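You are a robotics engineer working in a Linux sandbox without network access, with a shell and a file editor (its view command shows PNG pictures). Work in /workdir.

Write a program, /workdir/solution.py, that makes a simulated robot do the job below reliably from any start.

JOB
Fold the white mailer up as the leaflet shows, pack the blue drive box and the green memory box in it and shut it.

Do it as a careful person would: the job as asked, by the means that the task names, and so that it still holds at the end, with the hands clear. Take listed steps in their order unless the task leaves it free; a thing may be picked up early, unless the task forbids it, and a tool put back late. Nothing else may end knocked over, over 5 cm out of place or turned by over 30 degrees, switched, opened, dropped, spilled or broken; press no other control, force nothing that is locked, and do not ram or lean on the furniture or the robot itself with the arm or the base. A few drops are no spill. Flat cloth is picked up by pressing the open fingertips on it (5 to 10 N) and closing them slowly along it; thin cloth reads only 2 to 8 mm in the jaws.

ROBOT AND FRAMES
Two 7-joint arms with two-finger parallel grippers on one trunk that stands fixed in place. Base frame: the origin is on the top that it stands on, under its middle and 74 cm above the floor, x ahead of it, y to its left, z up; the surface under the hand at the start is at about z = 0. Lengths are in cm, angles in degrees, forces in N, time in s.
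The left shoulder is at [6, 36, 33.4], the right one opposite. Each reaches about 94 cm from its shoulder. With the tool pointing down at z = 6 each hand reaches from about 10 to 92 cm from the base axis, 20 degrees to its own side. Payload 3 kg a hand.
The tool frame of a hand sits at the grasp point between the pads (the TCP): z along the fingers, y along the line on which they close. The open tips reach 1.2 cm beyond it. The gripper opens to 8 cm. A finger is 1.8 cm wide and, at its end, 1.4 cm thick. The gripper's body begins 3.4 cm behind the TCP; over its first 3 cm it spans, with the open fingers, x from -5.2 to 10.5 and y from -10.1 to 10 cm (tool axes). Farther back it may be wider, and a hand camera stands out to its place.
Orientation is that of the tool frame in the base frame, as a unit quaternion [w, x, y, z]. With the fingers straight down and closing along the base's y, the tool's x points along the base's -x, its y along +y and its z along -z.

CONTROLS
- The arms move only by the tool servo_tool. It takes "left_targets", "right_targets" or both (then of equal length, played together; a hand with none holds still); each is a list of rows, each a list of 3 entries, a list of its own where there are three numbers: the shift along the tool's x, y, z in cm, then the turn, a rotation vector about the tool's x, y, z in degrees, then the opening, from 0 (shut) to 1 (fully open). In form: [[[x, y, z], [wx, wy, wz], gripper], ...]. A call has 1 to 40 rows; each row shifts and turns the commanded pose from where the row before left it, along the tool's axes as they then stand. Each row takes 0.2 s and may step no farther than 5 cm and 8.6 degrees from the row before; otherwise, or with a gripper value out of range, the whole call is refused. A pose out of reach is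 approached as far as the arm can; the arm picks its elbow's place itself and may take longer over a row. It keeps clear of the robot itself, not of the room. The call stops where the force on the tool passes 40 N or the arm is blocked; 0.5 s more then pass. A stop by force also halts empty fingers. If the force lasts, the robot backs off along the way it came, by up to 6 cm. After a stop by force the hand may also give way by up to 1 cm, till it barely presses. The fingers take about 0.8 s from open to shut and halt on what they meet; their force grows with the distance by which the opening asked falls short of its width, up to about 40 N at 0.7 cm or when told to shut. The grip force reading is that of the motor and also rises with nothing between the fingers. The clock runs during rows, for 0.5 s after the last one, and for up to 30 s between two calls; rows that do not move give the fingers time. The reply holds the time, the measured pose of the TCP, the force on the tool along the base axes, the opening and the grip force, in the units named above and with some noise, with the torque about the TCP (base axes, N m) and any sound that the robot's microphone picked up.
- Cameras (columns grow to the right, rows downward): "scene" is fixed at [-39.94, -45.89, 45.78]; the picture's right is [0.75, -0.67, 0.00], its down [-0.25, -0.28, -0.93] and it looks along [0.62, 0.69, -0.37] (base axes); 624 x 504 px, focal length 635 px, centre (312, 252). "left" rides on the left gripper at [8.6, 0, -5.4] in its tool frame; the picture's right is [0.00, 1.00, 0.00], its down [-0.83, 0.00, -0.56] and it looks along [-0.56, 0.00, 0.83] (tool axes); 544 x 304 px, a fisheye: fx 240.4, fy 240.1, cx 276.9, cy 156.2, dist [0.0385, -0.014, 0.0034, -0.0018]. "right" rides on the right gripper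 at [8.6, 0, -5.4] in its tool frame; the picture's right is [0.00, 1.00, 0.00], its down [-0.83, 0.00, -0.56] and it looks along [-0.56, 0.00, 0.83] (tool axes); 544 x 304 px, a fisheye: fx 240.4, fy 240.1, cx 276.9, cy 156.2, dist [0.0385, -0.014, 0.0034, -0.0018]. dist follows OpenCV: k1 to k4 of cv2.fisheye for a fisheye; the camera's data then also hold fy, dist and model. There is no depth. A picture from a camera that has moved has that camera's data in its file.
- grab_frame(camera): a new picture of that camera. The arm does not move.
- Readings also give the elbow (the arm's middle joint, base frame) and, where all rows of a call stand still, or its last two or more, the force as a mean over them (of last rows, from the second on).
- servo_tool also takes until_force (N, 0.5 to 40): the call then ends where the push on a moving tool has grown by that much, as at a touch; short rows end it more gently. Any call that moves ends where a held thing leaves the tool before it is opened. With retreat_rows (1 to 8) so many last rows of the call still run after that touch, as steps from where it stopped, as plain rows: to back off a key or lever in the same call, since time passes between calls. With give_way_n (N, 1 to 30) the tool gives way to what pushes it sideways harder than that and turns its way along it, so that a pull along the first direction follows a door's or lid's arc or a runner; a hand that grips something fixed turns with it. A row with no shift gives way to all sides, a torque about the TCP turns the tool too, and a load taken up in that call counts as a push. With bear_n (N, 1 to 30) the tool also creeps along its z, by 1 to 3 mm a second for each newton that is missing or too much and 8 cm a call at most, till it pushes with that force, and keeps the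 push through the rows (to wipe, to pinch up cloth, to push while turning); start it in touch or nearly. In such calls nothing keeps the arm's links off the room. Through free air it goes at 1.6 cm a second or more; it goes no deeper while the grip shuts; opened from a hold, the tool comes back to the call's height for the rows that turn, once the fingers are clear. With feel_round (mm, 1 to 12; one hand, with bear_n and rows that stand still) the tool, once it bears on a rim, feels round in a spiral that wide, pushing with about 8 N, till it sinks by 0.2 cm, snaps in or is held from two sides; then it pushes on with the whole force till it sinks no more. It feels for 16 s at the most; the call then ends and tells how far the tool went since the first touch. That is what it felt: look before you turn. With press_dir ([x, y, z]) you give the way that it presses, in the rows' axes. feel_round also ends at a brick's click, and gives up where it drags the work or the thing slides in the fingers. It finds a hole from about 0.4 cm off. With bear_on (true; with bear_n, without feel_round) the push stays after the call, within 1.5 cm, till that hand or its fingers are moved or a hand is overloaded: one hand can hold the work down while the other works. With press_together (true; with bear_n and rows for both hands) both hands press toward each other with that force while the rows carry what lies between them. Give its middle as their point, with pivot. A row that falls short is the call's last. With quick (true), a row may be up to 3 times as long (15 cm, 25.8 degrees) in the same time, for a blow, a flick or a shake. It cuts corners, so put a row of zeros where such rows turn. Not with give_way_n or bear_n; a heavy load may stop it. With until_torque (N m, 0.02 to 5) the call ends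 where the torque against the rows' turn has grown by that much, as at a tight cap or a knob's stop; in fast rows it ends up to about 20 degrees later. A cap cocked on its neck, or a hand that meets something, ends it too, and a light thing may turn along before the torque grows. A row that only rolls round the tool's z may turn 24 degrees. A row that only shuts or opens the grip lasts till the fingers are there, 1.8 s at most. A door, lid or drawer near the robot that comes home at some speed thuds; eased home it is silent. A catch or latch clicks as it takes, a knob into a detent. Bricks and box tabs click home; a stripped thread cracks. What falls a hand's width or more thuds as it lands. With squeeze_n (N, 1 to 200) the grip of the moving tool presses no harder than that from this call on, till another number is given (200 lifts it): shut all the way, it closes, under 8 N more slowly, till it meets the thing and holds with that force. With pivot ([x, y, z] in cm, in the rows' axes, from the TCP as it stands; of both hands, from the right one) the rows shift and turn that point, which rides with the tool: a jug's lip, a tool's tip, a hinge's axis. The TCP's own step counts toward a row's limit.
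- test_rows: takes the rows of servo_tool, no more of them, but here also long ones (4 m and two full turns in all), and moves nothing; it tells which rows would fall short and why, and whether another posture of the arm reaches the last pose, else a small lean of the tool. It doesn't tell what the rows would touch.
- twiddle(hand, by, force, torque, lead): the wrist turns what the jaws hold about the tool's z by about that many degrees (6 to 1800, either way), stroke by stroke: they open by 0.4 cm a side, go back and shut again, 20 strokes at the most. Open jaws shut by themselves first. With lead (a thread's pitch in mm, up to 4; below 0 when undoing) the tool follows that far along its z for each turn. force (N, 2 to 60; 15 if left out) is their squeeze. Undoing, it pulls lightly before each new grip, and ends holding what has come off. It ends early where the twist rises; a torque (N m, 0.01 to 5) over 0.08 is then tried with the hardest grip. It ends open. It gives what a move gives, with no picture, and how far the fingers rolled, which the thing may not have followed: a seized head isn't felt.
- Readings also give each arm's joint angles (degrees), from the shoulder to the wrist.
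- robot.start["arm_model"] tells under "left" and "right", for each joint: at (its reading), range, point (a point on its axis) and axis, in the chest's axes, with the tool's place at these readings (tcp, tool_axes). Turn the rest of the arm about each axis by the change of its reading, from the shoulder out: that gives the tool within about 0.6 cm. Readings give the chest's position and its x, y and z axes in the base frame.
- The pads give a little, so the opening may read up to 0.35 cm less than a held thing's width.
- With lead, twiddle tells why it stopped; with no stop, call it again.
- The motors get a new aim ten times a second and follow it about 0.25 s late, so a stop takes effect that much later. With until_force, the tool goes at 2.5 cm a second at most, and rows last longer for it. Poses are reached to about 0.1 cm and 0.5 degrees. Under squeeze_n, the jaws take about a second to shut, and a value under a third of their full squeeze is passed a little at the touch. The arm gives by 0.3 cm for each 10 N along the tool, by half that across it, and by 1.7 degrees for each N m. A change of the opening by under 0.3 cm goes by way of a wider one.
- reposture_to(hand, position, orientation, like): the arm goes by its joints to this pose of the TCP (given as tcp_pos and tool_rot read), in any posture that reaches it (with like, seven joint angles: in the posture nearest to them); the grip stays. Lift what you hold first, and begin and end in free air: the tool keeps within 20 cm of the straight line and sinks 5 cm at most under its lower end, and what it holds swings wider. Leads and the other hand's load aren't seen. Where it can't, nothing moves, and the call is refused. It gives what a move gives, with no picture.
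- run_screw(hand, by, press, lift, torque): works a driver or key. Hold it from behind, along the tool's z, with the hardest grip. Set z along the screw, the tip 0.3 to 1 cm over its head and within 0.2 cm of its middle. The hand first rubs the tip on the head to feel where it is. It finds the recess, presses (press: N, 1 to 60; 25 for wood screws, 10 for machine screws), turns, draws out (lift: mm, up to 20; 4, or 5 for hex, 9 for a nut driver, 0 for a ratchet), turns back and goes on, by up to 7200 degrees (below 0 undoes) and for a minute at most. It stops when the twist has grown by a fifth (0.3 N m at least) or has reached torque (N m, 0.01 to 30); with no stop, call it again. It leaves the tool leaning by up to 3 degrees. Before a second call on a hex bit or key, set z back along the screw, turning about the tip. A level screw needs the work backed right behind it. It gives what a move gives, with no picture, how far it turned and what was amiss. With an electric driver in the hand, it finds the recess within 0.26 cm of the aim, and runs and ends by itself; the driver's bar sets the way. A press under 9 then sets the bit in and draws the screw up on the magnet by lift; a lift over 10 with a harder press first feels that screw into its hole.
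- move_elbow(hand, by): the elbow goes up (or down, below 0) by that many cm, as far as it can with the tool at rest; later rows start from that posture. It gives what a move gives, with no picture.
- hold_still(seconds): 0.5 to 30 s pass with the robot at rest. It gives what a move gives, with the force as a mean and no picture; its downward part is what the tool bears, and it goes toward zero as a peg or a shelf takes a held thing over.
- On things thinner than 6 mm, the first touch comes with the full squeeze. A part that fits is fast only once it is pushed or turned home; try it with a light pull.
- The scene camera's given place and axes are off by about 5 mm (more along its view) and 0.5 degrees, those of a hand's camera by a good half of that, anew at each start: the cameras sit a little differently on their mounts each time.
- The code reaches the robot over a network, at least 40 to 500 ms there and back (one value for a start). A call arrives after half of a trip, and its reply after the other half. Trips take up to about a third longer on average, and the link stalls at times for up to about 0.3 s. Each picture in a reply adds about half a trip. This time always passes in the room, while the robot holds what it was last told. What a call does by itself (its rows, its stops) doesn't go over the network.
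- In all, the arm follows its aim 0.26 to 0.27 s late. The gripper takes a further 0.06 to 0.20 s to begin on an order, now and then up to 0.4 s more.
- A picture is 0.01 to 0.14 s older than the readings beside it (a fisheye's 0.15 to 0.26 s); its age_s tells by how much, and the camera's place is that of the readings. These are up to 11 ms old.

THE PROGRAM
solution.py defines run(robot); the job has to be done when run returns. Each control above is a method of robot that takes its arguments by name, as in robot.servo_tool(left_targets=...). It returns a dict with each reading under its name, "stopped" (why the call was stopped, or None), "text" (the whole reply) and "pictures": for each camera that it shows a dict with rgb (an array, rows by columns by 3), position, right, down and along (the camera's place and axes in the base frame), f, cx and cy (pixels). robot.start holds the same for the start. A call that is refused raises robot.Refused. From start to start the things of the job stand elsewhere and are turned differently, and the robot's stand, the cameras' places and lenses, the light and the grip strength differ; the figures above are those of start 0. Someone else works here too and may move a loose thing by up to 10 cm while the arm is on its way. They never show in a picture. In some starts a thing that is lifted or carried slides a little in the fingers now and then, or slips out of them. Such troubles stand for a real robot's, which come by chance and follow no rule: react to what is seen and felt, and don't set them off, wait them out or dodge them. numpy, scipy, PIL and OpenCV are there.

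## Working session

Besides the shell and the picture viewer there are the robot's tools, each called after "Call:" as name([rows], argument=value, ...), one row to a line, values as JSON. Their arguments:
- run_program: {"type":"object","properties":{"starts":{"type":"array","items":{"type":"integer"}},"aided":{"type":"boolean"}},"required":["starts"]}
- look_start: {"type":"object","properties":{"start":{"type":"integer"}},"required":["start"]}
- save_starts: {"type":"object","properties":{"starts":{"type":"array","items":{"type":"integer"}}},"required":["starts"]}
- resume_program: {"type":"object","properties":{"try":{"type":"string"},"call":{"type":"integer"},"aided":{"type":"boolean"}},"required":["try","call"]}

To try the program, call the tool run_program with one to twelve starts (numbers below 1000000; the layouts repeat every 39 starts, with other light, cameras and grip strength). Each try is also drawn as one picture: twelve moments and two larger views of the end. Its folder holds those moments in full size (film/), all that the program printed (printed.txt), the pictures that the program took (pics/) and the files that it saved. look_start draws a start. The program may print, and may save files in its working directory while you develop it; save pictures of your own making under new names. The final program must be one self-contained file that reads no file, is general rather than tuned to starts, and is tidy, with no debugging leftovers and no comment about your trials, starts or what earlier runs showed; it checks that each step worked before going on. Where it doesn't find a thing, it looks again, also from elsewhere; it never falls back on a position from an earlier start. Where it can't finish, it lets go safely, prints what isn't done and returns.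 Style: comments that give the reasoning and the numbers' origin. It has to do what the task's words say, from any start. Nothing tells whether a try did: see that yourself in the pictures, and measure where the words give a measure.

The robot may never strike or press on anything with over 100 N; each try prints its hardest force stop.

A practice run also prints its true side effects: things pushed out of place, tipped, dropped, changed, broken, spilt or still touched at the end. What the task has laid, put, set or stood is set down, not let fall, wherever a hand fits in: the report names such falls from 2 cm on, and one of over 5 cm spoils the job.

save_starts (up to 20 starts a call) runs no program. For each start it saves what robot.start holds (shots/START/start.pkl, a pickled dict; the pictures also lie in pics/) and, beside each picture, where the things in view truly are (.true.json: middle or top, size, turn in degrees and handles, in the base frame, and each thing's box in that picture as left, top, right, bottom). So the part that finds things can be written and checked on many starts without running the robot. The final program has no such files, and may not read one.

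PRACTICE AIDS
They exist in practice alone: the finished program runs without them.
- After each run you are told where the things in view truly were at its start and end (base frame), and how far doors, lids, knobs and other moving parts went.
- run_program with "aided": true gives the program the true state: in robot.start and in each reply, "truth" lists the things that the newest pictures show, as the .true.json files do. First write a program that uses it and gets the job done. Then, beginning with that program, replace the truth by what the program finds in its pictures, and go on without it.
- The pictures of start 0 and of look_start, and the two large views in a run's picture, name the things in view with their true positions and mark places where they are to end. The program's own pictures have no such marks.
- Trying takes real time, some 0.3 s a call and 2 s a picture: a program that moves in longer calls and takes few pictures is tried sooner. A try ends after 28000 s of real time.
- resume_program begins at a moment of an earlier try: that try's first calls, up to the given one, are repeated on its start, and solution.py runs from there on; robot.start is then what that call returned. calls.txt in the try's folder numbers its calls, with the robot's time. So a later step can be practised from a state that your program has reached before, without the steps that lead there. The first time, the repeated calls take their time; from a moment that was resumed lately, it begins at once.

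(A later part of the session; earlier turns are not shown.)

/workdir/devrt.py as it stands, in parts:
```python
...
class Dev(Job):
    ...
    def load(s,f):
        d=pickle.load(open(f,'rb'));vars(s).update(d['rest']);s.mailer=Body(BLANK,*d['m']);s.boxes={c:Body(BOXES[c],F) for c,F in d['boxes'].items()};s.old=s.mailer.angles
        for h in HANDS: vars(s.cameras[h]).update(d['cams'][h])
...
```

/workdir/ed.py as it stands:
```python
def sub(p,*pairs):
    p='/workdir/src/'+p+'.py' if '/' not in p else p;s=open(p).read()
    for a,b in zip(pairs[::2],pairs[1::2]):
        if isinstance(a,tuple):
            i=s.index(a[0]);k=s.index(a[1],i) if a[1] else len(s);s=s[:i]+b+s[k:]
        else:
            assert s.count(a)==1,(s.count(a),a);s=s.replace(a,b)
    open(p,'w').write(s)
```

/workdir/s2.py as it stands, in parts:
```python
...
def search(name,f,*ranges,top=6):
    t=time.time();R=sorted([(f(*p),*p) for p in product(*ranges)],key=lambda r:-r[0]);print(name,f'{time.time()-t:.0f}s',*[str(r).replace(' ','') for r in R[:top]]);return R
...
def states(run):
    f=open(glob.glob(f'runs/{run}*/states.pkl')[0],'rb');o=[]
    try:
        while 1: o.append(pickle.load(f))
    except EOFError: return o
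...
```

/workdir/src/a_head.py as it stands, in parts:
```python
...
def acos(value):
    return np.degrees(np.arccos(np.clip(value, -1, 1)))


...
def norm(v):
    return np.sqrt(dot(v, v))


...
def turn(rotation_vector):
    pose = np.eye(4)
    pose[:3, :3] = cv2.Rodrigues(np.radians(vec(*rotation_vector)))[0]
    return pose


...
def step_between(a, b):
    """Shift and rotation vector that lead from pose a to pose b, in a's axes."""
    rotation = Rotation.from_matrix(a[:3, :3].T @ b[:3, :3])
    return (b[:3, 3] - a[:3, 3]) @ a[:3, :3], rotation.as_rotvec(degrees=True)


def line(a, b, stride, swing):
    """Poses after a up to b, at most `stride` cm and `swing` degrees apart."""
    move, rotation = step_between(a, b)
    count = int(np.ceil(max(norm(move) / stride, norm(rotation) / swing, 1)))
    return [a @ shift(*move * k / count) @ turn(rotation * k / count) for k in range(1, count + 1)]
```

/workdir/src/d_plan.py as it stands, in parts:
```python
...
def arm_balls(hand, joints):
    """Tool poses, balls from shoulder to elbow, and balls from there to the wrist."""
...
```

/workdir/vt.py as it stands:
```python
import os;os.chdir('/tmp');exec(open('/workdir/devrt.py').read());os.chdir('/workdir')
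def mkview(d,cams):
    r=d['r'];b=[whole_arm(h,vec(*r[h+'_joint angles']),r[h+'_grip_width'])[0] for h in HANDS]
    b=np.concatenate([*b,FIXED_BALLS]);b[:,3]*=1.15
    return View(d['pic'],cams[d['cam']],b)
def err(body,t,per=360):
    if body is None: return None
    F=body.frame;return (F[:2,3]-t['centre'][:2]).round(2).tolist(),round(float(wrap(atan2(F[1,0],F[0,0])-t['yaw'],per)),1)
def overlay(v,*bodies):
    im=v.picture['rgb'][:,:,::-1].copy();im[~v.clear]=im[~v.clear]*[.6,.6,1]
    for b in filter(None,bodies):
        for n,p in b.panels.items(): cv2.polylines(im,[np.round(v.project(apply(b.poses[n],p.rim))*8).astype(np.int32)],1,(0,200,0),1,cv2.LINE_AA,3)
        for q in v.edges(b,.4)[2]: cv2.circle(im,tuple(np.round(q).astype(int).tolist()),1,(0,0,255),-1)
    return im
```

Call:
run_program(starts=[10,0,1,3], aided=true)

```text
start 10: the program ran to its end; ended at 933 s after 370 calls; force stops 4, the hardest at 44 N; side effects: none; picture: runs/094_start10/film.png
truly, at the start (base frame, cm): white mailer middle [21.1, -2.2, 0.2], turned 90.0 degrees; blue drive box middle [30.6, -29.8, 0.8], turned -65.0 degrees; white mailer inside top [20.7, -2.2, 0.3], turned 90.0 degrees; green memory box middle [29.6, 29.7, 0.8], turned 146.0 degrees
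truly, at the end (base frame, cm): white mailer middle [32.8, -12.9, 0.2], turned 70.0 degrees; blue drive box middle [31.9, -12.3, 2.7], turned 52.0 degrees; white mailer inside top [32.5, -12.8, 0.3], turned 70.0 degrees; green memory box middle [32.3, -12.9, 1.1], turned -19.0 degrees; white mailer left wall top middle [29.8, -20.9, 6.1], turned to 85.7 degrees (shut 90.0, open 0.0); white mailer left lid wing middle [30.0, -20.1, 4.0], turned to 88.9 degrees (shut 90.0, open 0.0); white mailer left outer wall middle [29.7, -21.2, 3.1], turned to 89.5 degrees (shut 90.0, open 0.0); white mailer left inner wall middle [30.0, -20.5, 3.2], turned to 93.6 degrees (shut 90.0, open 0.0); white mailer lid middle [32.6, -12.8, 6.2], turned to 89.4 degrees (shut 90.0, open 0.0); white mailer tuck flap middle [37.6, -14.7, 3.7], turned to 89.1 degrees (shut 90.0, open 0.0)
truly, parts that move: white mailer left inner wall turns from 90 (shut) to 0 (open) degrees: 0 at the start, 0 to 109.1 on the way, 93.6 at the end; white mailer right inner wall turns from 90 (shut) to 0 (open) degrees: 0 at the start, 0 to 109.3 on the way, 87.7 at the end; white mailer right wall top turns from 90 (shut) to 0 (open) degrees: 0 at the start, 0 to 91.6 on the way, 91.6 at the end; white mailer right outer wall turns from 90 (shut) to 0 (open) degrees: -0 at the start, -0 to 90.5 on the way, 89.5 at the end; white mailer right back ear turns from 90 (shut) to 0 (open) degrees: 0 at the start, 0 to 141.3 on the way, 89.5 at the end; white mailer right front ear turns from 90 (shut) to 0 (open) degrees: -0 at the start, -0 to 142.4 on the way, 89.4 at the end; white mailer right lid wing turns from 90 (shut) to 0 (open) degrees: 0 at the start, 0 to 147.4 on the way, 88.8 at the end; white mailer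 back wall turns from 90 (shut) to 0 (open) degrees: -0 at the start, -0 to 91.3 on the way, 89.1 at the end

start 0: the program ran to its end; ended at 236 s after 148 calls; force stops 0; side effects: none; picture: runs/094_start0/film.png
truly, at the start (base frame, cm): white mailer middle [13.5, 19.3, 0.2], turned -109.0 degrees; blue drive box middle [24.1, 49.5, 0.8], turned 151.0 degrees; green memory box middle [25.5, -16.9, 0.8], turned 48.0 degrees; mailer leaflet middle [51.2, 16.1, 13.3], turned -82.0 degrees; white mailer tuck flap middle [36.5, 11.5, 0.2], turned to -0.0 degrees (shut 90.0, open 0.0); white mailer lid middle [29.1, 14.0, 0.2], turned to -0.0 degrees (shut 90.0, open 0.0); white mailer right lid wing middle [26.0, 4.6, 0.2], turned to 0.0 degrees (shut 90.0, open 0.0); white mailer left lid wing middle [32.4, 23.3, 0.2], turned to 0.0 degrees (shut 90.0, open 0.0); white mailer back wall middle [21.4, 16.6, 0.2], turned to -0.0 degrees (shut 90.0, open 0.0); white mailer right back ear middle [17.8, 6.4, 0.2], turned to 0.0 degrees (shut 90.0, open 0.0); white mailer left back ear middle [24.7, 27.0, 0.2], turned to 0.0 degrees (shut 90.0, open 0.0); insulating tape middle [66.0, -21.0, 1.0], turned -90.0 degrees
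truly, at the end (base frame, cm): white mailer middle [13.4, 19.4, 0.2], turned -109.0 degrees; blue drive box middle [24.1, 49.5, 0.8], turned 151.0 degrees; white mailer inside top [13.8, 19.3, 0.3], turned -109.0 degrees; green memory box middle [25.8, -17.2, 0.8], turned 46.0 degrees; white mailer right lid wing middle [25.8, 4.7, 0.2], turned to 0.2 degrees (shut 90.0, open 0.0); white mailer left inner wall middle [19.4, 36.7, 0.2], turned to -0.0 degrees (shut 90.0, open 0.0); white mailer right back ear middle [18.3, 8.3, 2.5], turned to 80.9 degrees (shut 90.0, open 0.0); white mailer left wall top middle [18.3, 33.7, 0.2], turned to -0.0 degrees (shut 90.0, open 0.0); white mailer left back ear middle [24.7, 27.0, 0.2], turned to 0.2 degrees (shut 90.0, open 0.0); white mailer right inner wall middle [7.4, 2.1, 0.2], turned to -0.0 degrees (shut 90.0, open 0.0); white mailer left outer wall middle [17.3, 30.6, 0.2], turned to 0.0 degrees (shut 90.0, open 0.0); white mailer left lid wing middle [32.3, 23.3, 0.2], turned to 0.2 degrees (shut 90.0, open 0.0); white mailer right wall top middle [8.5, 5.2, 0.2], turned to -0.0 degrees (shut 90.0, open 0.0); white mailer tuck flap middle [36.4, 11.4, 0.2], turned to -0.0 degrees (shut 90.0, open 0.0); white mailer lid middle [29.0, 14.0, 0.2], turned to 0.1 degrees (shut 90.0, open 0.0); white mailer right outer wall middle [9.5, 8.3, 0.2], turned to 0.0 degrees (shut 90.0, open 0.0)
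truly, parts that move: white mailer tuck flap turns from 90 (shut) to 0 (open) degrees: -0 at the start, -0 to -0 on the way, -0 at the end; white mailer lid turns from 90 (shut) to 0 (open) degrees: -0 at the start, -0 to 0.1 on the way, 0.1 at the end; white mailer right lid wing turns from 90 (shut) to 0 (open) degrees: 0 at the start, 0 to 0.2 on the way, 0.2 at the end; white mailer left lid wing turns from 90 (shut) to 0 (open) degrees: 0 at the start, 0 to 0.2 on the way, 0.2 at the end; white mailer back wall turns from 90 (shut) to 0 (open) degrees: -0 at the start, -0 to -0 on the way, -0 at the end; white mailer right back ear turns from 90 (shut) to 0 (open) degrees: 0 at the start, 0 to 141.7 on the way, 80.9 at the end; white mailer left back ear turns from 90 (shut) to 0 (open) degrees: 0 at the start, 0 to 0.2 on the way, 0.2 at the end; white mailer left inner wall turns from 90 (shut) to 0 (open) degrees: 0 at the start, 0 to 0 on the way, -0 at the end

start 1: the program ran to its end; ended at 660 s after 280 calls; force stops 0; side effects: mailer flap is still touched; picture: runs/094_start1/film.png
truly, at the start (base frame, cm): white mailer middle [28.5, -1.3, 0.2], turned 86.0 degrees; blue drive box middle [25.2, -33.9, 0.8], turned 27.0 degrees; white mailer inside top [28.1, -1.3, 0.3], turned 86.0 degrees; green memory box middle [11.7, 19.9, 0.8], turned 70.0 degrees; white mailer left front ear middle [36.0, -12.7, 0.2], turned to -0.0 degrees (shut 90.0, open 0.0); white mailer left inner wall middle [27.2, -19.6, 0.2], turned to 0.0 degrees (shut 90.0, open 0.0); white mailer right front ear middle [37.5, 8.9, 0.2], turned to -0.0 degrees (shut 90.0, open 0.0); white mailer left wall top middle [27.5, -16.4, 0.2], turned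 to 0.0 degrees (shut 90.0, open 0.0); white mailer left outer wall middle [27.7, -13.1, 0.2], turned to -0.0 degrees (shut 90.0, open 0.0); white mailer front wall middle [36.8, -1.9, 0.2], turned to 0.0 degrees (shut 90.0, open 0.0); white mailer right wall top middle [29.6, 13.7, 0.2], turned to 0.0 degrees (shut 90.0, open 0.0); white mailer right outer wall middle [29.4, 10.4, 0.2], turned to -0.0 degrees (shut 90.0, open 0.0); white mailer right inner wall middle [29.8, 16.9, 0.2], turned to 0.0 degrees (shut 90.0, open 0.0)
truly, at the end (base frame, cm): white mailer middle [26.9, 2.7, 5.2], turned 98.0 degrees; blue drive box middle [33.5, 29.0, 0.8], turned -179.0 degrees; green memory box middle [11.5, 20.0, 0.8], turned 69.0 degrees; white mailer left front ear middle [26.4, -6.0, 9.4], turned to 89.4 degrees (shut 90.0, open 0.0); white mailer front wall middle [26.1, 2.6, 11.6], turned to 83.5 degrees (shut 90.0, open 0.0); white mailer left outer wall middle [25.4, -6.5, 6.2], turned to 89.5 degrees (shut 90.0, open 0.0); white mailer left wall top middle [22.6, -6.5, 7.1], turned to 86.3 degrees (shut 90.0, open 0.0); white mailer right inner wall middle [22.9, 10.4, 6.2], turned to 91.0 degrees (shut 90.0, open 0.0); white mailer right outer wall middle [22.9, 11.1, 6.2], turned to 89.4 degrees (shut 90.0, open 0.0); white mailer right wall top middle [20.2, 10.3, 7.1], turned to 88.3 degrees (shut 90.0, open 0.0); white mailer back wall middle [22.3, 2.0, 0.8], turned to 83.5 degrees (shut 90.0, open 0.0); white mailer left lid wing middle [15.8, -8.9, 2.5], turned to -0.1 degrees (shut 90.0, open 0.0); white mailer right back ear middle [21.8, 10.6, 3.0], turned to 89.4 degrees (shut 90.0, open 0.0); white mailer lid middle [14.4, 0.9, 2.5], turned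 to 0.2 degrees (shut 90.0, open 0.0); white mailer tuck flap middle [6.9, -0.2, 4.3], turned to 1.4 degrees (shut 90.0, open 0.0); white mailer right lid wing middle [13.0, 10.6, 2.5], turned to -1.3 degrees (shut 90.0, open 0.0)
truly, parts that move: white mailer left front ear turns from 90 (shut) to 0 (open) degrees: -0 at the start, -0 to 144.2 on the way, 89.4 at the end; white mailer left inner wall turns from 90 (shut) to 0 (open) degrees: 0 at the start, 0 to 109.2 on the way, 93 at the end; white mailer right front ear turns from 90 (shut) to 0 (open) degrees: -0 at the start, -0 to 143.3 on the way, 89.4 at the end; white mailer left wall top turns from 90 (shut) to 0 (open) degrees: 0 at the start, -0.6 to 90.2 on the way, 86.3 at the end; white mailer left outer wall turns from 90 (shut) to 0 (open) degrees: -0 at the start, -0 to 89.8 on the way, 89.5 at the end; white mailer front wall turns from 90 (shut) to 0 (open) degrees: 0 at the start, 0 to 87 on the way, 83.5 at the end; white mailer right wall top turns from 90 (shut) to 0 (open) degrees: 0 at the start, 0 to 90.3 on the way, 88.3 at the end; white mailer right outer wall turns from 90 (shut) to 0 (open) degrees: -0 at the start, -0 to 90.5 on the way, 89.4 at the end

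start 3: the program ran to its end; ended at 1058 s after 408 calls; force stops 1, the hardest at 41 N; side effects: none; picture: runs/094_start3/film.png
truly, at the start (base frame, cm): white mailer middle [13.5, -18.7, 0.2], turned -68.0 degrees; blue drive box middle [15.6, 10.7, 0.8], turned -64.0 degrees; white mailer inside top [13.8, -18.6, 0.3], turned -68.0 degrees; green memory box middle [22.6, -54.1, 0.8], turned -149.0 degrees; mailer leaflet middle [56.3, -14.2, 13.3], turned -97.0 degrees; white mailer tuck flap middle [36.1, -9.8, 0.2], turned to -0.0 degrees (shut 90.0, open 0.0); white mailer lid middle [28.9, -12.6, 0.2], turned to -0.0 degrees (shut 90.0, open 0.0); white mailer right lid wing middle [32.5, -21.8, 0.2], turned to 0.0 degrees (shut 90.0, open 0.0); white mailer left lid wing middle [25.3, -3.5, 0.2], turned to 0.0 degrees (shut 90.0, open 0.0)
truly, at the end (base frame, cm): white mailer middle [27.7, -10.1, 0.2], turned 59.0 degrees; blue drive box middle [27.1, -9.4, 2.7], turned -142.0 degrees; white mailer inside top [27.3, -9.9, 0.3], turned 59.0 degrees; green memory box middle [27.6, -9.7, 1.1], turned -32.0 degrees; white mailer left wall top middle [23.3, -17.4, 6.1], turned to 86.5 degrees (shut 90.0, open 0.0); white mailer left lid wing middle [23.7, -16.8, 3.9], turned to 88.9 degrees (shut 90.0, open 0.0); white mailer left outer wall middle [23.1, -17.7, 3.1], turned to 89.5 degrees (shut 90.0, open 0.0); white mailer left inner wall middle [23.5, -17.1, 3.2], turned to 92.8 degrees (shut 90.0, open 0.0)
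truly, parts that move: white mailer tuck flap turns from 90 (shut) to 0 (open) degrees: -0 at the start, -0.8 to 102 on the way, 90 at the end; white mailer lid turns from 90 (shut) to 0 (open) degrees: -0 at the start, -1.5 to 89.1 on the way, 89 at the end; white mailer right lid wing turns from 90 (shut) to 0 (open) degrees: 0 at the start, 0 to 150.8 on the way, 88.9 at the end; white mailer left lid wing turns from 90 (shut) to 0 (open) degrees: 0 at the start, -0.2 to 151.4 on the way, 88.9 at the end; white mailer right inner wall turns from 90 (shut) to 0 (open) degrees: 0 at the start, 0 to 102.6 on the way, 89.7 at the end; white mailer right wall top turns from 90 (shut) to 0 (open) degrees: 0 at the start, 0 to 94.2 on the way, 89.6 at the end; white mailer right back ear turns from 90 (shut) to 0 (open) degrees: 0 at the start, 0 to 142.9 on the way, 89.5 at the end; white mailer right outer wall turns from 90 (shut) to 0 (open) degrees: -0 at the start, -0 to 90.4 on the way, 89.5 at the end
```

```bash
cd /workdir; cat > last.sh <<'E'
# ./last.sh [n runs] [width] [tail lines]   or   R=094_start1 ./last.sh
d=$(ls -d /workdir/runs/$R* | tail -${1:-1}); [ -d "/workdir/runs/$R" ] && [ -n "$R" ] && d=/workdir/runs/$R
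for x in $d; do basename $x; sed 's/  */ /g;s/\[ /[/g;s/ \]/]/g;s/out of reach, approached as far as the arm can/OOR/;s/(1 is at the shoulder)//' $x/log.txt | grep -v posture | sed -E "s/: the force on the tool passed its limit//;s/ \(the readings.*//;s/ [lr][0-9]+:-?0\.[0-2][0-9]//g;s/ true \[-?0\.[0-2]? -?0\.[0-2]? -?0\.[0-7]?\]//;s/ [lr][fb]e(89|90)//g;s/left ([0-9-])/L\1/g;s/right ([0-9-])/R\1/g" | cut -c1-${2:-200} | tail -${3:-200}; done
E
./last.sh 4 150
```

```text
094_start0
36 t76 R2.0 see [13.4 19.3 -109.2] rbe84 | 
 REFUSED it found no way there; nothing moved right [12.4, 21.4, 43.7, 152.2, 129.3, -18.5, 55.6] [27.0, 7.0, 10.0, 155.0, 76.0, -5.0, 15.0] [-15.5, -
 REFUSED it found no way there; nothing moved right [13.2, 12.7, 27.8, 155.9, 90.5, -16.5, 35.4] [34.0, 16.0, -18.0, 153.0, 22.0, 13.0, -5.0] [-15.5, 
 REFUSED it found no way there; nothing moved right [13.2, 12.7, 27.8, 155.9, 90.5, -16.5, 35.4] [26.0, 15.0, -11.0, 153.0, 14.0, 12.0, 1.0] [-15.5, -
 REFUSED it found no way there; nothing moved right [13.2, 12.7, 27.8, 155.9, 90.5, -16.5, 35.4] [26.0, 15.0, -11.0, 153.0, 14.0, 12.0, 1.0] [-15.5, -
 REFUSED it found no way there; nothing moved right [13.2, 12.7, 27.8, 155.9, 90.5, -16.5, 35.4] [26.0, 15.0, -11.0, 153.0, 14.0, 12.0, 1.0] [-15.5, -
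 REFUSED it found no way there; nothing moved right [13.2, 12.7, 27.8, 155.9, 90.5, -16.5, 35.4] [26.0, 15.0, -11.0, 153.0, 14.0, 12.0, 1.0] [-15.5, -
 REFUSED it found no way there; nothing moved right [13.2, 12.7, 27.8, 155.9, 90.5, -16.5, 35.4] [26.0, 15.0, -11.0, 153.0, 14.0, 12.0, 1.0] [-15.5, -
 REFUSED it found no way there; nothing moved right [13.2, 12.7, 27.8, 155.9, 90.5, -16.5, 35.4] [26.0, 15.0, -11.0, 153.0, 14.0, 12.0, 1.0] [-15.5, -
! setting the green box aside: the right arm found no free way
 REFUSED it found no way there; nothing moved right [16.5, 19.5, 15.9, 143.2, 108.1, -21.8, 40.1] [28.0, 17.0, -13.0, 151.0, 16.0, 13.0, 1.0] [-15.5, 
 REFUSED it found no way there; nothing moved right [16.5, 19.5, 15.9, 143.2, 108.1, -21.8, 40.1] [37.0, 17.0, -20.0, 150.0, 24.0, 14.0, -5.0] [-15.5,
 REFUSED it found no way there; nothing moved right [16.5, 19.5, 15.9, 143.2, 108.1, -21.8, 40.1] [37.0, 17.0, -20.0, 150.0, 24.0, 14.0, -5.0] [-15.5,
 REFUSED it found no way there; nothing moved right [16.5, 19.5, 15.9, 143.2, 108.1, -21.8, 40.1] [37.0, 17.0, -20.0, 150.0, 24.0, 14.0, -5.0] [-15.5,
 REFUSED it found no way there; nothing moved right [16.6, 19.4, 15.9, 143.3, 108.1, -21.8, 40.1] [37.0, 17.0, -20.0, 150.0, 24.0, 14.0, -5.0] [-15.5,
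 REFUSED it found no way there; nothing moved right [16.6, 19.4, 15.9, 143.3, 108.1, -21.8, 40.1] [37.0, 17.0, -20.0, 150.0, 24.0, 14.0, -5.0] [-15.5,
 REFUSED it found no way there; nothing moved right [16.6, 19.4, 15.9, 143.3, 108.1, -21.8, 40.1] [37.0, 17.0, -20.0, 150.0, 24.0, 14.0, -5.0] [-15.5,
 REFUSED it found no way there; nothing moved right [16.6, 19.4, 15.9, 143.3, 108.1, -21.8, 40.1] [37.0, 17.0, -20.0, 150.0, 24.0, 14.0, -5.0] [-15.5,
! setting the green box aside: the right arm found no free way
 63>> right hand OOR: row 7 (row 7: joint 5, 6 at its end ; short by 0.
 REFUSED it found no way there; nothing moved right [14.5, 19.1, 38.0, 146.3, 113.6, -29.0, 39.2] [28.0, 17.0, -13.0, 151.0, 16.0, 13.0, 1.0] [-15.5, 
 REFUSED it found no way there; nothing moved right [14.5, 19.1, 38.0, 146.3, 113.6, -29.0, 39.2] [28.0, 17.0, -13.0, 151.0, 16.0, 13.0, 1.0] [-15.5, 
 REFUSED it found no way there; nothing moved right [14.5, 19.1, 38.0, 146.3, 113.6, -29.0, 39.2] [28.0, 17.0, -13.0, 151.0, 16.0, 13.0, 1.0] [-15.5, 
 REFUSED it found no way there; nothing moved right [14.5, 19.1, 38.0, 146.3, 113.6, -29.0, 39.2] [28.0, 17.0, -13.0, 151.0, 16.0, 13.0, 1.0] [-15.5, 
 REFUSED it found no way there; nothing moved right [14.4, 19.1, 38.1, 146.3, 113.7, -28.9, 39.1] [28.0, 17.0, -13.0, 151.0, 16.0, 13.0, 1.0] [-15.5, 
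 REFUSED it found no way there; nothing moved right [14.4, 19.1, 38.1, 146.3, 113.7, -28.9, 39.1] [28.0, 17.0, -13.0, 151.0, 16.0, 13.0, 1.0] [-15.5, 
 REFUSED it found no way there; nothing moved right [14.4, 19.1, 38.1, 146.3, 113.7, -28.9, 39.1] [28.0, 17.0, -13.0, 151.0, 16.0, 13.0, 1.0] [-15.5, 
 REFUSED it found no way there; nothing moved right [14.4, 19.1, 38.1, 146.3, 113.7, -28.9, 39.1] [28.0, 17.0, -13.0, 151.0, 16.0, 13.0, 1.0] [-15.5, 
! setting the green box aside: the right arm found no free way
 77>> right hand OOR: row 7 (row 7: joint 5, 6 at its end ; short by 0.
 REFUSED it found no way there; nothing moved right [7.0, 11.7, 37.2, 152.0, 112.5, -14.9, 54.5] [28.0, 17.0, -13.0, 151.0, 16.0, 13.0, 1.0] [-15.5, -
 REFUSED it found no way there; nothing moved right [7.0, 11.7, 37.2, 152.0, 112.5, -14.9, 54.5] [28.0, 17.0, -13.0, 151.0, 16.0, 13.0, 1.0] [-15.5, -
 REFUSED it found no way there; nothing moved right [7.0, 11.7, 37.2, 152.0, 112.5, -14.9, 54.5] [28.0, 17.0, -13.0, 151.0, 16.0, 13.0, 1.0] [-15.5, -
 REFUSED it found no way there; nothing moved right [7.0, 11.7, 37.2, 152.0, 112.5, -14.9, 54.5] [28.0, 17.0, -13.0, 151.0, 16.0, 13.0, 1.0] [-15.5, -
 REFUSED it found no way there; nothing moved right [7.5, 11.6, 36.8, 152.2, 112.1, -14.8, 55.1] [28.0, 17.0, -13.0, 151.0, 16.0, 13.0, 1.0] [-15.5, -
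 REFUSED it found no way there; nothing moved right [7.5, 11.6, 36.8, 152.2, 112.1, -14.8, 55.1] [28.0, 17.0, -13.0, 151.0, 16.0, 13.0, 1.0] [-15.5, -
 REFUSED it found no way there; nothing moved right [7.5, 11.6, 36.8, 152.2, 112.1, -14.8, 55.1] [28.0, 17.0, -13.0, 151.0, 16.0, 13.0, 1.0] [-15.5, -
 REFUSED it found no way there; nothing moved right [7.5, 11.6, 36.8, 152.2, 112.1, -14.8, 55.1] [28.0, 17.0, -13.0, 151.0, 16.0, 13.0, 1.0] [-15.5, -
! setting the green box aside: the right arm found no free way
 91>> right hand OOR: row 7 (row 7: joint 5, 6 at its end ; short by 0.
 REFUSED it found no way there; nothing moved right [14.1, 11.0, 23.3, 157.5, 91.3, -16.5, 31.9] [28.0, 17.0, -13.0, 151.0, 16.0, 13.0, 1.0] [-15.4, -
 REFUSED it found no way there; nothing moved right [14.1, 11.0, 23.3, 157.5, 91.3, -16.5, 31.9] [28.0, 17.0, -13.0, 151.0, 16.0, 13.0, 1.0] [-15.4, -
 REFUSED it found no way there; nothing moved right [14.1, 11.0, 23.3, 157.5, 91.3, -16.5, 31.9] [28.0, 17.0, -13.0, 151.0, 16.0, 13.0, 1.0] [-15.4, -
 REFUSED it found no way there; nothing moved right [14.1, 11.0, 23.3, 157.5, 91.3, -16.5, 31.9] [28.0, 17.0, -13.0, 151.0, 16.0, 13.0, 1.0] [-15.4, -
 REFUSED it found no way there; nothing moved right [14.0, 11.0, 23.3, 157.4, 91.7, -16.5, 31.5] [28.0, 17.0, -13.0, 151.0, 16.0, 13.0, 1.0] [-15.5, -
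 REFUSED it found no way there; nothing moved right [14.0, 11.0, 23.3, 157.4, 91.7, -16.5, 31.5] [28.0, 17.0, -13.0, 151.0, 16.0, 13.0, 1.0] [-15.5, -
 REFUSED it found no way there; nothing moved right [14.0, 11.0, 23.3, 157.4, 91.7, -16.5, 31.5] [28.0, 17.0, -13.0, 151.0, 16.0, 13.0, 1.0] [-15.5, -
 REFUSED it found no way there; nothing moved right [14.0, 11.0, 23.3, 157.4, 91.7, -16.5, 31.5] [28.0, 17.0, -13.0, 151.0, 16.0, 13.0, 1.0] [-15.5, -
! setting the green box aside: the right arm found no free way
 105>> right hand OOR: row 7 (row 7: joint 5, 6 at its end ; short by 0.
CRASH Unfinished('setting the green box aside') [('make_room', 95), ('attempt', 47), ('move', 83), ('clear_zone', 57), ('attempt', 51)]
094_start1
33 t61 L2.8 see [28.3 -1.1 85.9] rbe84 | true [-0.2 -0.3 0.1] 
49 t104 R2.4 l21:0.30 see [28.4 -1.7 86.] lbe83 | true [0.4 -0.2 0.] 
56 t121 L2.8 see [31.7 -3.1 108.6] | true [0.1 -0.3 0.4] 
61 t142 L2.3 see [31.3 -3.1 107.8] B46 | true [-0.1 -0.3 0.2] 
67 t156 L2.8 see [30. -2.8 109.] | true [-0.2 -0.3 0.] 
82 t197 L2.9 see [30. -3.2 109.] rfe83 | true [0.3 -0.3 0.] 
86 t210 L2.9 see [27.1 -2.6 110.3] | true [-0.3 -0.1 -0.3] 
102 t252 R1.9 see [26.9 -2.9 110.] lfe83 | true [0. -0.4 -0.] 
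110 t281 L1.7 see [26.4 -2.8 109.5] F44 | F40 rbe81
114 t294 L2.9 see [31.7 -3. 99.6] | F40 rbe80
130 t336 L1.9 see [31.7 -3. 99.9] ro25 | F40 rt4 rbe80
144 t369 L2.8 L2.9 see [32.4 -9.9 99.9] | F40 rt4 rbe80
 152>> stopped in row 18 (left hand): the held thing left the tool; the commanded pose is now the measured one
 154>> heard: click, click
166 t426 L2.8 l22:0.45 see [31.4 -9.4 97.7] F84 B84 ro91 rt89 ri90 | true [-0.1 -0.3 0.3] lfe76 lbe78
182 t468 R1.7 see [31.3 -9.6 97.4] lo28 | lo23
187 t484 L2.8 see [26.8 4.6 107.6] | true [0. -0.3 0.4] lo22
 194>> heard: click, click
206 t534 R2.4 r22:0.49 see [26.6 4.4 107.4] lo90 lt89 li90 |
! packing the green box: the left arm found no free way
226 t581 L1.1 see [26.6 4.4 107.4] | true [-1.8 0.3 -9.4]
! packing the green box: the mailer does not look as it should
232 t590 see [26.6 4.4 107.4] | true [-1.8 0.3 -9.4]
! packing the green box: the mailer does not look as it should
238 t599 see [26.6 4.4 107.4] | true [-1.8 0.3 -9.4] lt86
! packing the green box: the mailer does not look as it should
244 t608 see [26.6 4.4 107.4] | true [-1.8 0.3 -9.4] lt86
! packing the green box: the mailer does not look as it should
250 t616 see [26.6 4.4 107.4] | true [-1.8 0.3 -9.4] lt86
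! packing the green box: the mailer does not look as it should
256 t625 see [26.6 4.4 107.4] | true [-1.8 0.3 -9.4] lt86
! packing the green box: the mailer does not look as it should
262 t634 see [26.6 4.4 107.4] | true [-1.8 0.3 -9.4] lt86
! packing the green box: the mailer does not look as it should
268 t642 see [26.6 4.4 107.4] | true [-1.8 0.3 -9.4] lt86
! packing the green box: the mailer does not look as it should
274 t651 see [26.6 4.4 107.4] | true [-1.8 0.3 -9.4] lt86
! packing the green box: the mailer does not look as it should
280 t660 see [26.6 4.4 107.4] | true [-1.8 0.3 -9.4] lt86
! packing the green box: the mailer does not look as it should
CRASH Unfinished('packing the green box') [('run', 77), ('run', 5), ('pack_both', 226), ('pack', 190), ('attempt', 51)]
094_start10
33 t57 R2.0 L2.9 see [26.9 -3.2 94.1] | 
52 t103 L2.6 r21:0.32 l15:0.37 see [26.9 -3.3 94.5] rbe82 | 
58 t117 L2.8 see [29.5 -2.9 99.1] | 
76 t164 R2.0 see [29.4 -2.9 99.2] lbe84 | 
83 t179 L2.8 see [31.5 -2.8 107.3] | 
88 t201 L1.6 see [31.4 -2.7 107.4] B45 | 
94 t216 L2.9 see [30. -2.8 110.] | 
109 t257 L2.9 see [30.1 -3.1 110.1] rfe82 | 
113 t270 L2.9 see [27.4 -3. 100.3] B42 | 
128 t313 R1.8 see [26.9 -2.9 100.3] lfe82 | 
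 133>> stopped in row 22 (left hand) at 40 N
 REFUSED row 1 steps farther than a row can; nothing moved
! folding the front wall: row 1 steps farther than a row can; nothing moved
138 t343 L1.6 see [26.4 -2.9 99.8] F46 | 
142 t356 L2.9 see [32.1 -2.9 99.4] | F43
159 t401 L2.2 see [31.9 -2.9 99.8] ro27 | F43
163 t415 L2.9 see [31.8 -9.6 99.5] | F43
 172>> heard: click, click
184 t468 L2.8 l22:0.39 see [30.9 -9.4 94.2] F84 B86 ro92 rt4 ri89 | rt88
189 t481 L2.8 see [27.1 4.5 95.] B84 L3 rt90 |
207 t526 R2.7 see [27. 4.5 95.4] lo29 | lo23 lt6
212 t540 L2.8 see [27. 5.1 107.6] | lo22 lt6
 219>> heard: click, click
231 t590 R2.4 see [26.8 5.1 107.8] lo90 lt89 li90 |
 REFUSED it found no way there; nothing moved left [-16.0, 18.0, 45.4, 158.4, 124.1, -15.4, -132.1] [-17.0, 5.0, 70.0, 160.0, 40.0, 2.0, -89.0] [-15.6
243 t620 L2.2 see [26.8 5.3 107.6] |
 REFUSED it found no way there; nothing moved right [-128.3, -34.6, 112.3, 158.9, 79.6, 32.4, 90.9] [-81.0, 11.0, 90.0, 163.0, 33.0, 46.0, -20.0] [-15
 REFUSED it found no way there; nothing moved right [-128.3, -34.6, 112.3, 158.9, 79.6, 32.4, 90.9] [-86.0, 26.0, 93.0, 166.0, 9.0, 38.0, -21.0] [-15.
 REFUSED it found no way there; nothing moved right [-79.6, -12.9, 88.5, 155.4, 22.1, 49.5, -14.8] [-15.0, 54.0, 74.0, 126.0, -37.0, 66.0, -179.0] [-1
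 REFUSED it found no way there; nothing moved right [-79.6, -12.9, 88.5, 155.4, 22.1, 49.5, -14.8] [-15.0, 54.0, 74.0, 126.0, -37.0, 66.0, -179.0] [-1
 REFUSED it found no way there; nothing moved right [-79.6, -12.9, 88.5, 155.4, 22.2, 49.5, -14.7] [-15.0, 54.0, 74.0, 126.0, -37.0, 66.0, -179.0] [-1
 REFUSED it found no way there; nothing moved right [-79.6, -12.9, 88.5, 155.4, 22.2, 49.5, -14.7] [-15.0, 54.0, 74.0, 126.0, -37.0, 66.0, -179.0] [-1
 REFUSED it found no way there; nothing moved right [-79.6, -12.9, 88.5, 155.4, 22.2, 49.5, -14.7] [-15.0, 54.0, 74.0, 126.0, -37.0, 66.0, -179.0] [-1
 REFUSED it found no way there; nothing moved right [-79.6, -12.9, 88.5, 155.4, 22.2, 49.5, -14.7] [-15.0, 54.0, 74.0, 126.0, -37.0, 66.0, -179.0] [-1
! packing the blue box: the right arm found no free way
257 t655 R2.6 see [26.9 5.4 107.7] |
271 t682 R2.9 see [27.5 5.2 108.3] |
278 t700 L2.9 see [27.7 10.1 119.8] |
293 t739 R2.1 see [27.9 10.2 120.] lw85 | true [-0. 0.3 -0.]
299 t758 L2.6 see [28. -9.9 59.8] |
312 t795 L2.4 see [28.1 -9.8 59.6] rw85 |
323 t832 R2.7 see [28.1 -9.6 59.6] T25 | true [-0.3 -0.1 0.4]
 331>> stopped in row 8 (left hand) at 40 N
 333>> stopped in row 4 (left hand) at 40 N
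 335>> stopped in row 6 (right hand) at 44 N
! shutting the lid: stopped in row 6 (right hand) at 44 N
346 t887 R1.5 see [32.4 -12.8 68.2] L10 T69 | T57 lt86
359 t930 R2.4 see [33.2 -13.2 69.3] L94 T84 | true [0.2 0.5 0.7] li94 rw89 B89 L89 T89 lt86
END li94 ri88 rt92 ro90 rw89 B89 F84 L89 T89 lo90 lt86 lw89
094_start3
26 t53 L2.7 see [13.1 -20.7 -87.] | true [0.3 -0. 0.] 
 REFUSED it found no way there; nothing moved left [35.2, 3.5, 31.3, 165.8, 103.8, -19.6, 59.5] [46.0, 11.0, -16.0, 163.0, 23.0, 8.0, 7.0] [-15.4, -29
 REFUSED it found no way there; nothing moved left [35.2, 3.5, 31.3, 165.8, 103.8, -19.6, 59.5] [46.0, 11.0, -16.0, 163.0, 23.0, 8.0, 7.0] [-15.4, -29
 REFUSED it found no way there; nothing moved left [35.2, 3.5, 31.3, 165.8, 103.8, -19.6, 59.5] [46.0, 11.0, -16.0, 163.0, 23.0, 8.0, 7.0] [-15.4, -29
 REFUSED it found no way there; nothing moved left [35.2, 3.5, 31.3, 165.8, 103.8, -19.6, 59.5] [46.0, 11.0, -16.0, 163.0, 23.0, 8.0, 7.0] [-15.4, -29
 REFUSED it found no way there; nothing moved left [35.2, 3.5, 31.3, 165.7, 103.8, -19.6, 59.4] [46.0, 11.0, -16.0, 163.0, 23.0, 8.0, 7.0] [-15.4, -30
 REFUSED it found no way there; nothing moved left [35.2, 3.5, 31.3, 165.7, 103.8, -19.6, 59.4] [46.0, 11.0, -16.0, 163.0, 23.0, 8.0, 7.0] [-15.4, -30
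 REFUSED it found no way there; nothing moved left [35.2, 3.5, 31.3, 165.7, 103.8, -19.6, 59.4] [46.0, 11.0, -16.0, 163.0, 23.0, 8.0, 7.0] [-15.4, -30
 REFUSED it found no way there; nothing moved left [35.2, 3.5, 31.3, 165.7, 103.8, -19.6, 59.4] [46.0, 11.0, -16.0, 163.0, 23.0, 8.0, 7.0] [-15.4, -30
 36>> stopped (left hand): the held thing left the tool; the commanded pose is now the measured one
! setting the blue box aside: stopped (left hand): the held thing left the tool; the commanded pose is now the m
59 t129 L1.8 L2.5 L1.4 l10:0.33 see [7.5 2. -85.9] | 
76 t178 R2.2 l21:0.41 see [7.4 1.8 -85.6] rbe83 | 
82 t194 L2.1 see [7.9 0.2 -89.3] | 
101 t243 L1.5 see [7.9 0.2 -89.3] lbe83 | 
106 t258 L2.4 see [12.9 -3.8 -134.6] | 
112 t282 L2.1 see [12.9 -3.5 -133.6] B42 | 
119 t301 L2.8 see [21.9 -5.8 131.6] | 
137 t349 L2.1 see [21.9 -5.9 131.6] rfe82 | 
152 t394 R2.2 see [21.7 -6.1 131.6] lfe83 | 
161 t425 L2.1 see [21.7 -6. 132.1] F44 | 
167 t441 L2.8 see [26.8 -9.7 110.1] | 
183 t486 L2.1 see [26.9 -9.7 110.2] ro28 | ro24
188 t500 L2.9 see [29.8 -9.8 109.7] | ro24
 200>> heard: click, click
212 t564 L2.6 see [28.9 -9.7 104.9] F84 B84 ro91 rt4 ri89 | rt90 lbe78 lfe78
216 t577 L2.9 see [26.9 4.7 108.2] rt90 | lbe78 lfe78
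! lifting a side: the left hand met nothing where it should
238 t618 R2.6 see [27. 4.7 108.2] | lbe78 lfe78
258 t668 R2.6 see [27.2 4.8 108.4] lo34 | lt7 lo22
 265>> heard: click, click
278 t722 R2.4 r22:0.44 see [27.2 4.7 108.9] lo90 lt89 li90 |
286 t742 L2.3 see [21.3 0.3 90.5] |
 292>> stopped in row 9 (right hand) at 41 N
! packing the green box: stopped in row 9 (right hand) at 41 N (the read
297 t765 R1.5 see [21.2 0.4 90.6] |
 REFUSED it found no way there; nothing moved right [-14.5, 15.2, -28.4, 156.5, -124.0, -23.9, 31.4] [-4.0, 0.0, 19.0, 166.0, -81.0, 25.0, -1.0] [-15.
314 t806 R1.9 see [21.2 0.1 90.5] |
325 t833 L2.7 see [21.6 0.2 90.1] |
331 t847 L2.9 see [27.9 9.7 119.3] |
348 t891 R2.1 see [28.1 9.8 119.3] L6 lw88 | true [-0. 0.3 -0.3]
357 t916 L2.3 see [27.9 -10. 59.3] |
373 t957 L2.5 see [27.6 -10.1 59.2] rw87 |
384 t997 R2.6 see [27.6 -9.9 59.6] T25 |
398 t1054 R2.2 see [28.3 -10.5 59.4] L94 T84 | true [0.1 0.7 -0.4] T90 L89 B91
END T90 L89 rw89 lw89 ri90 rt90 ro90 li93 lt86 lo90 B91 F84
```

```bash
cd /workdir; cat > t2.py <<'E'
from s2 import *
def feat(h,a,b):
    q=np.linspace(a,b,25);P,u,l=arm_balls(h,q);t=P[:,:3,3]
    S=[P[0]]+line(P[0],P[-1],1e9,1e9)[:0];mv,ro=step_between(P[0],P[-1])
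    dev=max(norm(step_between(P[0]@turn(ro*k/24),P[k])[1]) for k in range(25))
    up=P[0,2,:3];tilt=acos(P[:,2,:3]@up)
    tb=np.insert(t,3,0,1)[:,None]
    return f'z{t[0,2]:.0f}>{t[-1,2]:.0f} dip{min(t[0,2],t[-1,2])-t[:,2].min():.1f} det{norm(t-np.linspace(t[0],t[-1],25)).max():.0f} dev{dev:.0f} tilt{tilt.max():.0f}/{tilt[-1]:.0f} len{norm(mv):.0f} fix{gap(tb,FIXED_BALLS).min():.0f} xy{t[0,:2].round()}{t[-1,:2].round()}'
for d in sorted(glob.glob('runs/08[7-9]*')+glob.glob('runs/09*')):
    seen=set()
    for l in open(d+'/log.txt'):
        m=re.search(r'REFUSED it found.*(left|right) (\[.*?\]) (\[.*?\])',l)
        if m:
            k=tuple(np.round(np.array(eval(m[3]))/40))
            if k not in seen: seen.add(k);print(d[5:],'NO ',feat(m[1],vec(*eval(m[2])),vec(*eval(m[3]))))
    calls={int(l.split()[0]):l.split()[-1] for l in open(d+'/calls.txt') if l[0].isdigit()}
    S=states(d[5:]+'/') if 0 else None
    f=open(d+'/states.pkl','rb');S=[]
    try:
        while 1: S.append(pickle.load(f))
    except EOFError: pass
    for a,c in zip(S,S[1:]):
        for h in HANDS:
            if calls.get(c['n'])=='reposture_to' and 4<c[h+'_grip_width']<4.7 and c[h+'_grip_force']>15 and norm(vec(*a[h+'_joint angles'])-c[h+'_joint angles'])>5: print(d[5:],'ok ',feat(h,vec(*a[h+'_joint angles']),vec(*c[h+'_joint angles'])))
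E
python t2.py
```

```text
088_start8 NO  z5>38 dip0.0 det14 dev8 tilt57/57 len55 fix34 xy[ 43. -60.][ 49. -16.]
088_start8 ok  z5>12 dip0.0 det3 dev3 tilt19/19 len20 fix14 xy[ 27. -47.][ 25. -65.]
088_start8 ok  z12>5 dip0.0 det1 dev1 tilt19/19 len19 fix18 xy[ 25. -65.][ 31. -49.]
088_start8 ok  z5>9 dip0.0 det2 dev2 tilt4/4 len17 fix19 xy[ 32. -49.][ 44. -60.]
088_start8 ok  z9>11 dip0.0 det7 dev12 tilt42/42 len34 fix22 xy[ 44. -60.][ 11. -67.]
088_start8 ok  z11>58 dip0.0 det14 dev173 tilt59/59 len59 fix22 xy[ 11. -67.][ 46. -72.]
088_start8 ok  z58>36 dip0.0 det3 dev5 tilt22/22 len33 fix53 xy[ 46. -72.][ 69. -64.]
088_start8 ok  z38>10 dip0.8 det11 dev22 tilt56/56 len46 fix30 xy[ 70. -64.][ 34. -65.]
088_start8 ok  z10>9 dip1.5 det3 dev5 tilt12/12 len17 fix18 xy[ 34. -65.][ 32. -49.]
088_start8 ok  z5>9 dip0.0 det2 dev2 tilt4/4 len17 fix19 xy[ 32. -49.][ 44. -60.]
088_start8 ok  z9>11 dip0.0 det7 dev12 tilt41/41 len34 fix22 xy[ 44. -60.][ 11. -68.]
088_start8 ok  z11>59 dip0.0 det14 dev173 tilt61/61 len60 fix22 xy[ 11. -68.][ 46. -72.]
088_start8 ok  z59>36 dip0.0 det3 dev5 tilt20/20 len34 fix53 xy[ 46. -72.][ 68. -62.]
088_start8 ok  z40>10 dip2.0 det12 dev17 tilt51/50 len48 fix32 xy[ 68. -63.][ 32. -70.]
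088_start8 ok  z10>9 dip0.4 det2 dev5 tilt29/29 len21 fix19 xy[ 32. -70.][ 32. -49.]
088_start8 ok  z5>9 dip0.0 det2 dev2 tilt5/5 len16 fix19 xy[ 32. -49.][ 44. -60.]
089_start8 NO  z12>12 dip0.0 det10 dev19 tilt38/25 len10 fix16 xy[27. -9.][24.  0.]
089_start8 NO  z12>17 dip0.0 det3 dev5 tilt33/33 len12 fix22 xy[27. -9.][35. -1.]
089_start8 NO  z12>14 dip0.0 det3 dev4 tilt31/31 len11 fix22 xy[27. -9.][29.  1.]
089_start8 NO  z12>13 dip0.0 det6 dev10 tilt29/27 len14 fix19 xy[27. -9.][26.  5.]
089_start8 NO  z12>15 dip0.0 det7 dev12 tilt33/31 len12 fix22 xy[27. -9.][30.  2.]
089_start8 NO  z17>15 dip0.0 det5 dev7 tilt37/37 len4 fix22 xy[30.  1.][28.  3.]
089_start8 ok  z5>12 dip0.0 det6 dev2 tilt25/25 len38 fix13 xy[ 27. -46.][27. -9.]
089_start8 ok  z12>17 dip0.0 det1 dev1 tilt22/22 len11 fix22 xy[27. -9.][30.  1.]
089_start8 ok  z21>10 dip0.0 det2 dev1 tilt24/24 len23 fix19 xy[30.  1.][ 31. -20.]
089_start8 ok  z10>9 dip0.7 det3 dev4 tilt13/13 len27 fix13 xy[ 31. -20.][ 27. -46.]
089_start8 ok  z5>9 dip0.0 det0 dev1 tilt12/12 len12 fix13 xy[ 27. -47.][ 38. -46.]
089_start8 ok  z9>5 dip0.0 det1 dev2 tilt12/12 len6 fix22 xy[ 38. -46.][ 35. -50.]
089_start8 ok  z5>9 dip0.0 det6 dev5 tilt28/28 len32 fix20 xy[ 36. -50.][ 31. -19.]
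089_start8 ok  z9>11 dip0.0 det4 dev5 tilt28/28 len21 fix15 xy[ 31. -19.][23.  0.]
089_start8 ok  z5>17 dip0.0 det2 dev4 tilt47/47 len16 fix16 xy[37. 23.][31. 33.]
089_start8 ok  z17>20 dip0.0 det0 dev1 tilt24/24 len7 fix13 xy[31. 33.][27. 28.]
089_start8 ok  z20>13 dip0.1 det3 dev6 tilt65/65 len29 fix13 xy[27. 28.][23.  0.]
094_start0 NO  z5>12 dip0.0 det2 dev3 tilt20/20 len20 fix17 xy[ 25. -17.][ 44. -20.]
094_start0 NO  z9>5 dip0.0 det3 dev4 tilt16/16 len9 fix26 xy[ 40. -23.][ 46. -28.]
094_start0 NO  z9>5 dip0.0 det4 dev4 tilt16/16 len9 fix26 xy[ 40. -23.][ 46. -27.]
094_start0 ok  z5>9 dip0.0 det1 dev2 tilt17/17 len16 fix17 xy[ 25. -17.][ 40. -23.]
094_start0 ok  z13>9 dip0.0 det1 dev2 tilt17/17 len16 fix17 xy[ 40. -23.][ 25. -17.]
094_start0 ok  z5>9 dip0.0 det2 dev2 tilt19/19 len22 fix17 xy[ 25. -17.][ 45. -27.]
094_start0 ok  z13>9 dip0.0 det2 dev2 tilt18/18 len22 fix17 xy[ 45. -27.][ 26. -17.]
094_start0 ok  z5>10 dip0.0 det0 dev1 tilt16/16 len12 fix17 xy[ 26. -17.][ 36. -17.]
094_start0 ok  z14>9 dip0.0 det0 dev1 tilt16/16 len12 fix17 xy[ 36. -17.][ 26. -17.]
094_start0 ok  z5>10 dip0.0 det1 dev0 tilt14/14 len13 fix17 xy[ 26. -17.][ 37. -20.]
094_start0 ok  z14>9 dip0.0 det1 dev1 tilt14/14 len13 fix17 xy[ 37. -20.][ 26. -17.]
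094_start0 ok  z5>9 dip0.0 det1 dev2 tilt17/17 len17 fix17 xy[ 26. -17.][ 40. -26.]
094_start0 ok  z13>9 dip0.0 det1 dev2 tilt17/17 len18 fix17 xy[ 40. -26.][ 26. -17.]
094_start1 ok  z5>12 dip0.0 det1 dev3 tilt12/12 len25 fix10 xy[ 26. -34.][ 46. -19.]
094_start1 ok  z12>9 dip0.0 det3 dev4 tilt6/6 len25 fix33 xy[ 46. -19.][50.  5.]
094_start1 ok  z9>5 dip0.0 det2 dev1 tilt13/13 len30 fix18 xy[50.  5.][33. 29.]
094_start1 ok  z10>9 dip0.0 det0 dev0 tilt1/1 len0 fix9 xy[11. 17.][11. 17.]
094_start10 NO  z5>13 dip0.0 det6 dev7 tilt19/18 len26 fix14 xy[30. 30.][34.  5.]
094_start10 NO  z5>10 dip0.0 det6 dev180 tilt42/42 len33 fix18 xy[ 33. -55.][ 31. -23.]
094_start10 NO  z5>11 dip0.0 det5 dev179 tilt38/38 len35 fix18 xy[ 33. -55.][ 30. -21.]
094_start10 NO  z11>13 dip0.0 det7 dev174 tilt48/42 len39 fix21 xy[ 38. -32.][28.  6.]
094_start10 ok  z5>9 dip0.0 det1 dev1 tilt14/14 len9 fix15 xy[ 30. -30.][ 39. -30.]
094_start10 ok  z9>5 dip0.0 det5 dev3 tilt14/14 len26 fix23 xy[ 39. -30.][ 33. -55.]
094_start10 ok  z5>13 dip0.0 det3 dev0 tilt23/23 len23 fix14 xy[30. 30.][40. 10.]
094_start10 ok  z13>15 dip0.0 det4 dev7 tilt16/16 len7 fix32 xy[40. 10.][39.  4.]
094_start10 ok  z15>11 dip0.0 det1 dev1 tilt17/17 len11 fix21 xy[39.  4.][28.  5.]
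094_start10 ok  z5>11 dip0.0 det4 dev179 tilt22/22 len24 fix22 xy[ 33. -55.][ 38. -32.]
094_start10 ok  z15>9 dip0.0 det4 dev179 tilt22/22 len24 fix22 xy[ 38. -32.][ 33. -54.]
094_start10 ok  z5>11 dip0.0 det2 dev2 tilt10/10 len15 fix23 xy[ 33. -55.][ 41. -44.]
094_start10 ok  z11>15 dip1.5 det6 dev6 tilt36/36 len47 fix24 xy[ 41. -44.][30.  2.]
094_start10 ok  z15>13 dip0.0 det0 dev0 tilt0/0 len5 fix22 xy[30.  2.][28.  6.]
094_start3 NO  z11>5 dip0.0 det4 dev2 tilt19/19 len11 fix19 xy[29. 19.][37. 22.]
094_start3 NO  z8>8 dip0.9 det4 dev4 tilt39/39 len16 fix16 xy[ 31. -44.][ 36. -29.]
094_start3 ok  z5>11 dip0.0 det1 dev1 tilt18/18 len17 fix13 xy[16. 11.][29. 19.]
094_start3 ok  z5>8 dip0.0 det0 dev1 tilt7/7 len9 fix19 xy[28. 17.][36. 16.]
094_start3 ok  z8>5 dip0.0 det0 dev0 tilt7/7 len7 fix25 xy[36. 16.][38. 22.]
094_start3 ok  z5>8 dip0.0 det1 dev1 tilt13/13 len15 fix16 xy[ 23. -56.][ 31. -44.]
094_start3 ok  z8>25 dip0.0 det2 dev3 tilt40/40 len28 fix16 xy[ 31. -44.][ 51. -54.]
094_start3 ok  z25>62 dip0.0 det6 dev7 tilt67/67 len47 fix40 xy[ 51. -54.][ 46. -25.]
094_start3 ok  z62>49 dip0.0 det7 dev7 tilt68/68 len33 fix44 xy[ 46. -25.][48.  5.]
094_start3 ok  z49>37 dip0.4 det4 dev5 tilt76/76 len15 fix46 xy[48.  5.][53. 14.]
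094_start3 ok  z37>11 dip0.0 det6 dev2 tilt58/58 len43 fix15 xy[53. 14.][22.  0.]
094_start3 ok  z5>12 dip0.0 det2 dev2 tilt18/18 len19 fix24 xy[38. 22.][32.  5.]
094_start3 ok  z12>13 dip0.0 det0 dev0 tilt17/17 len10 fix16 xy[32.  5.][23.  0.]
```

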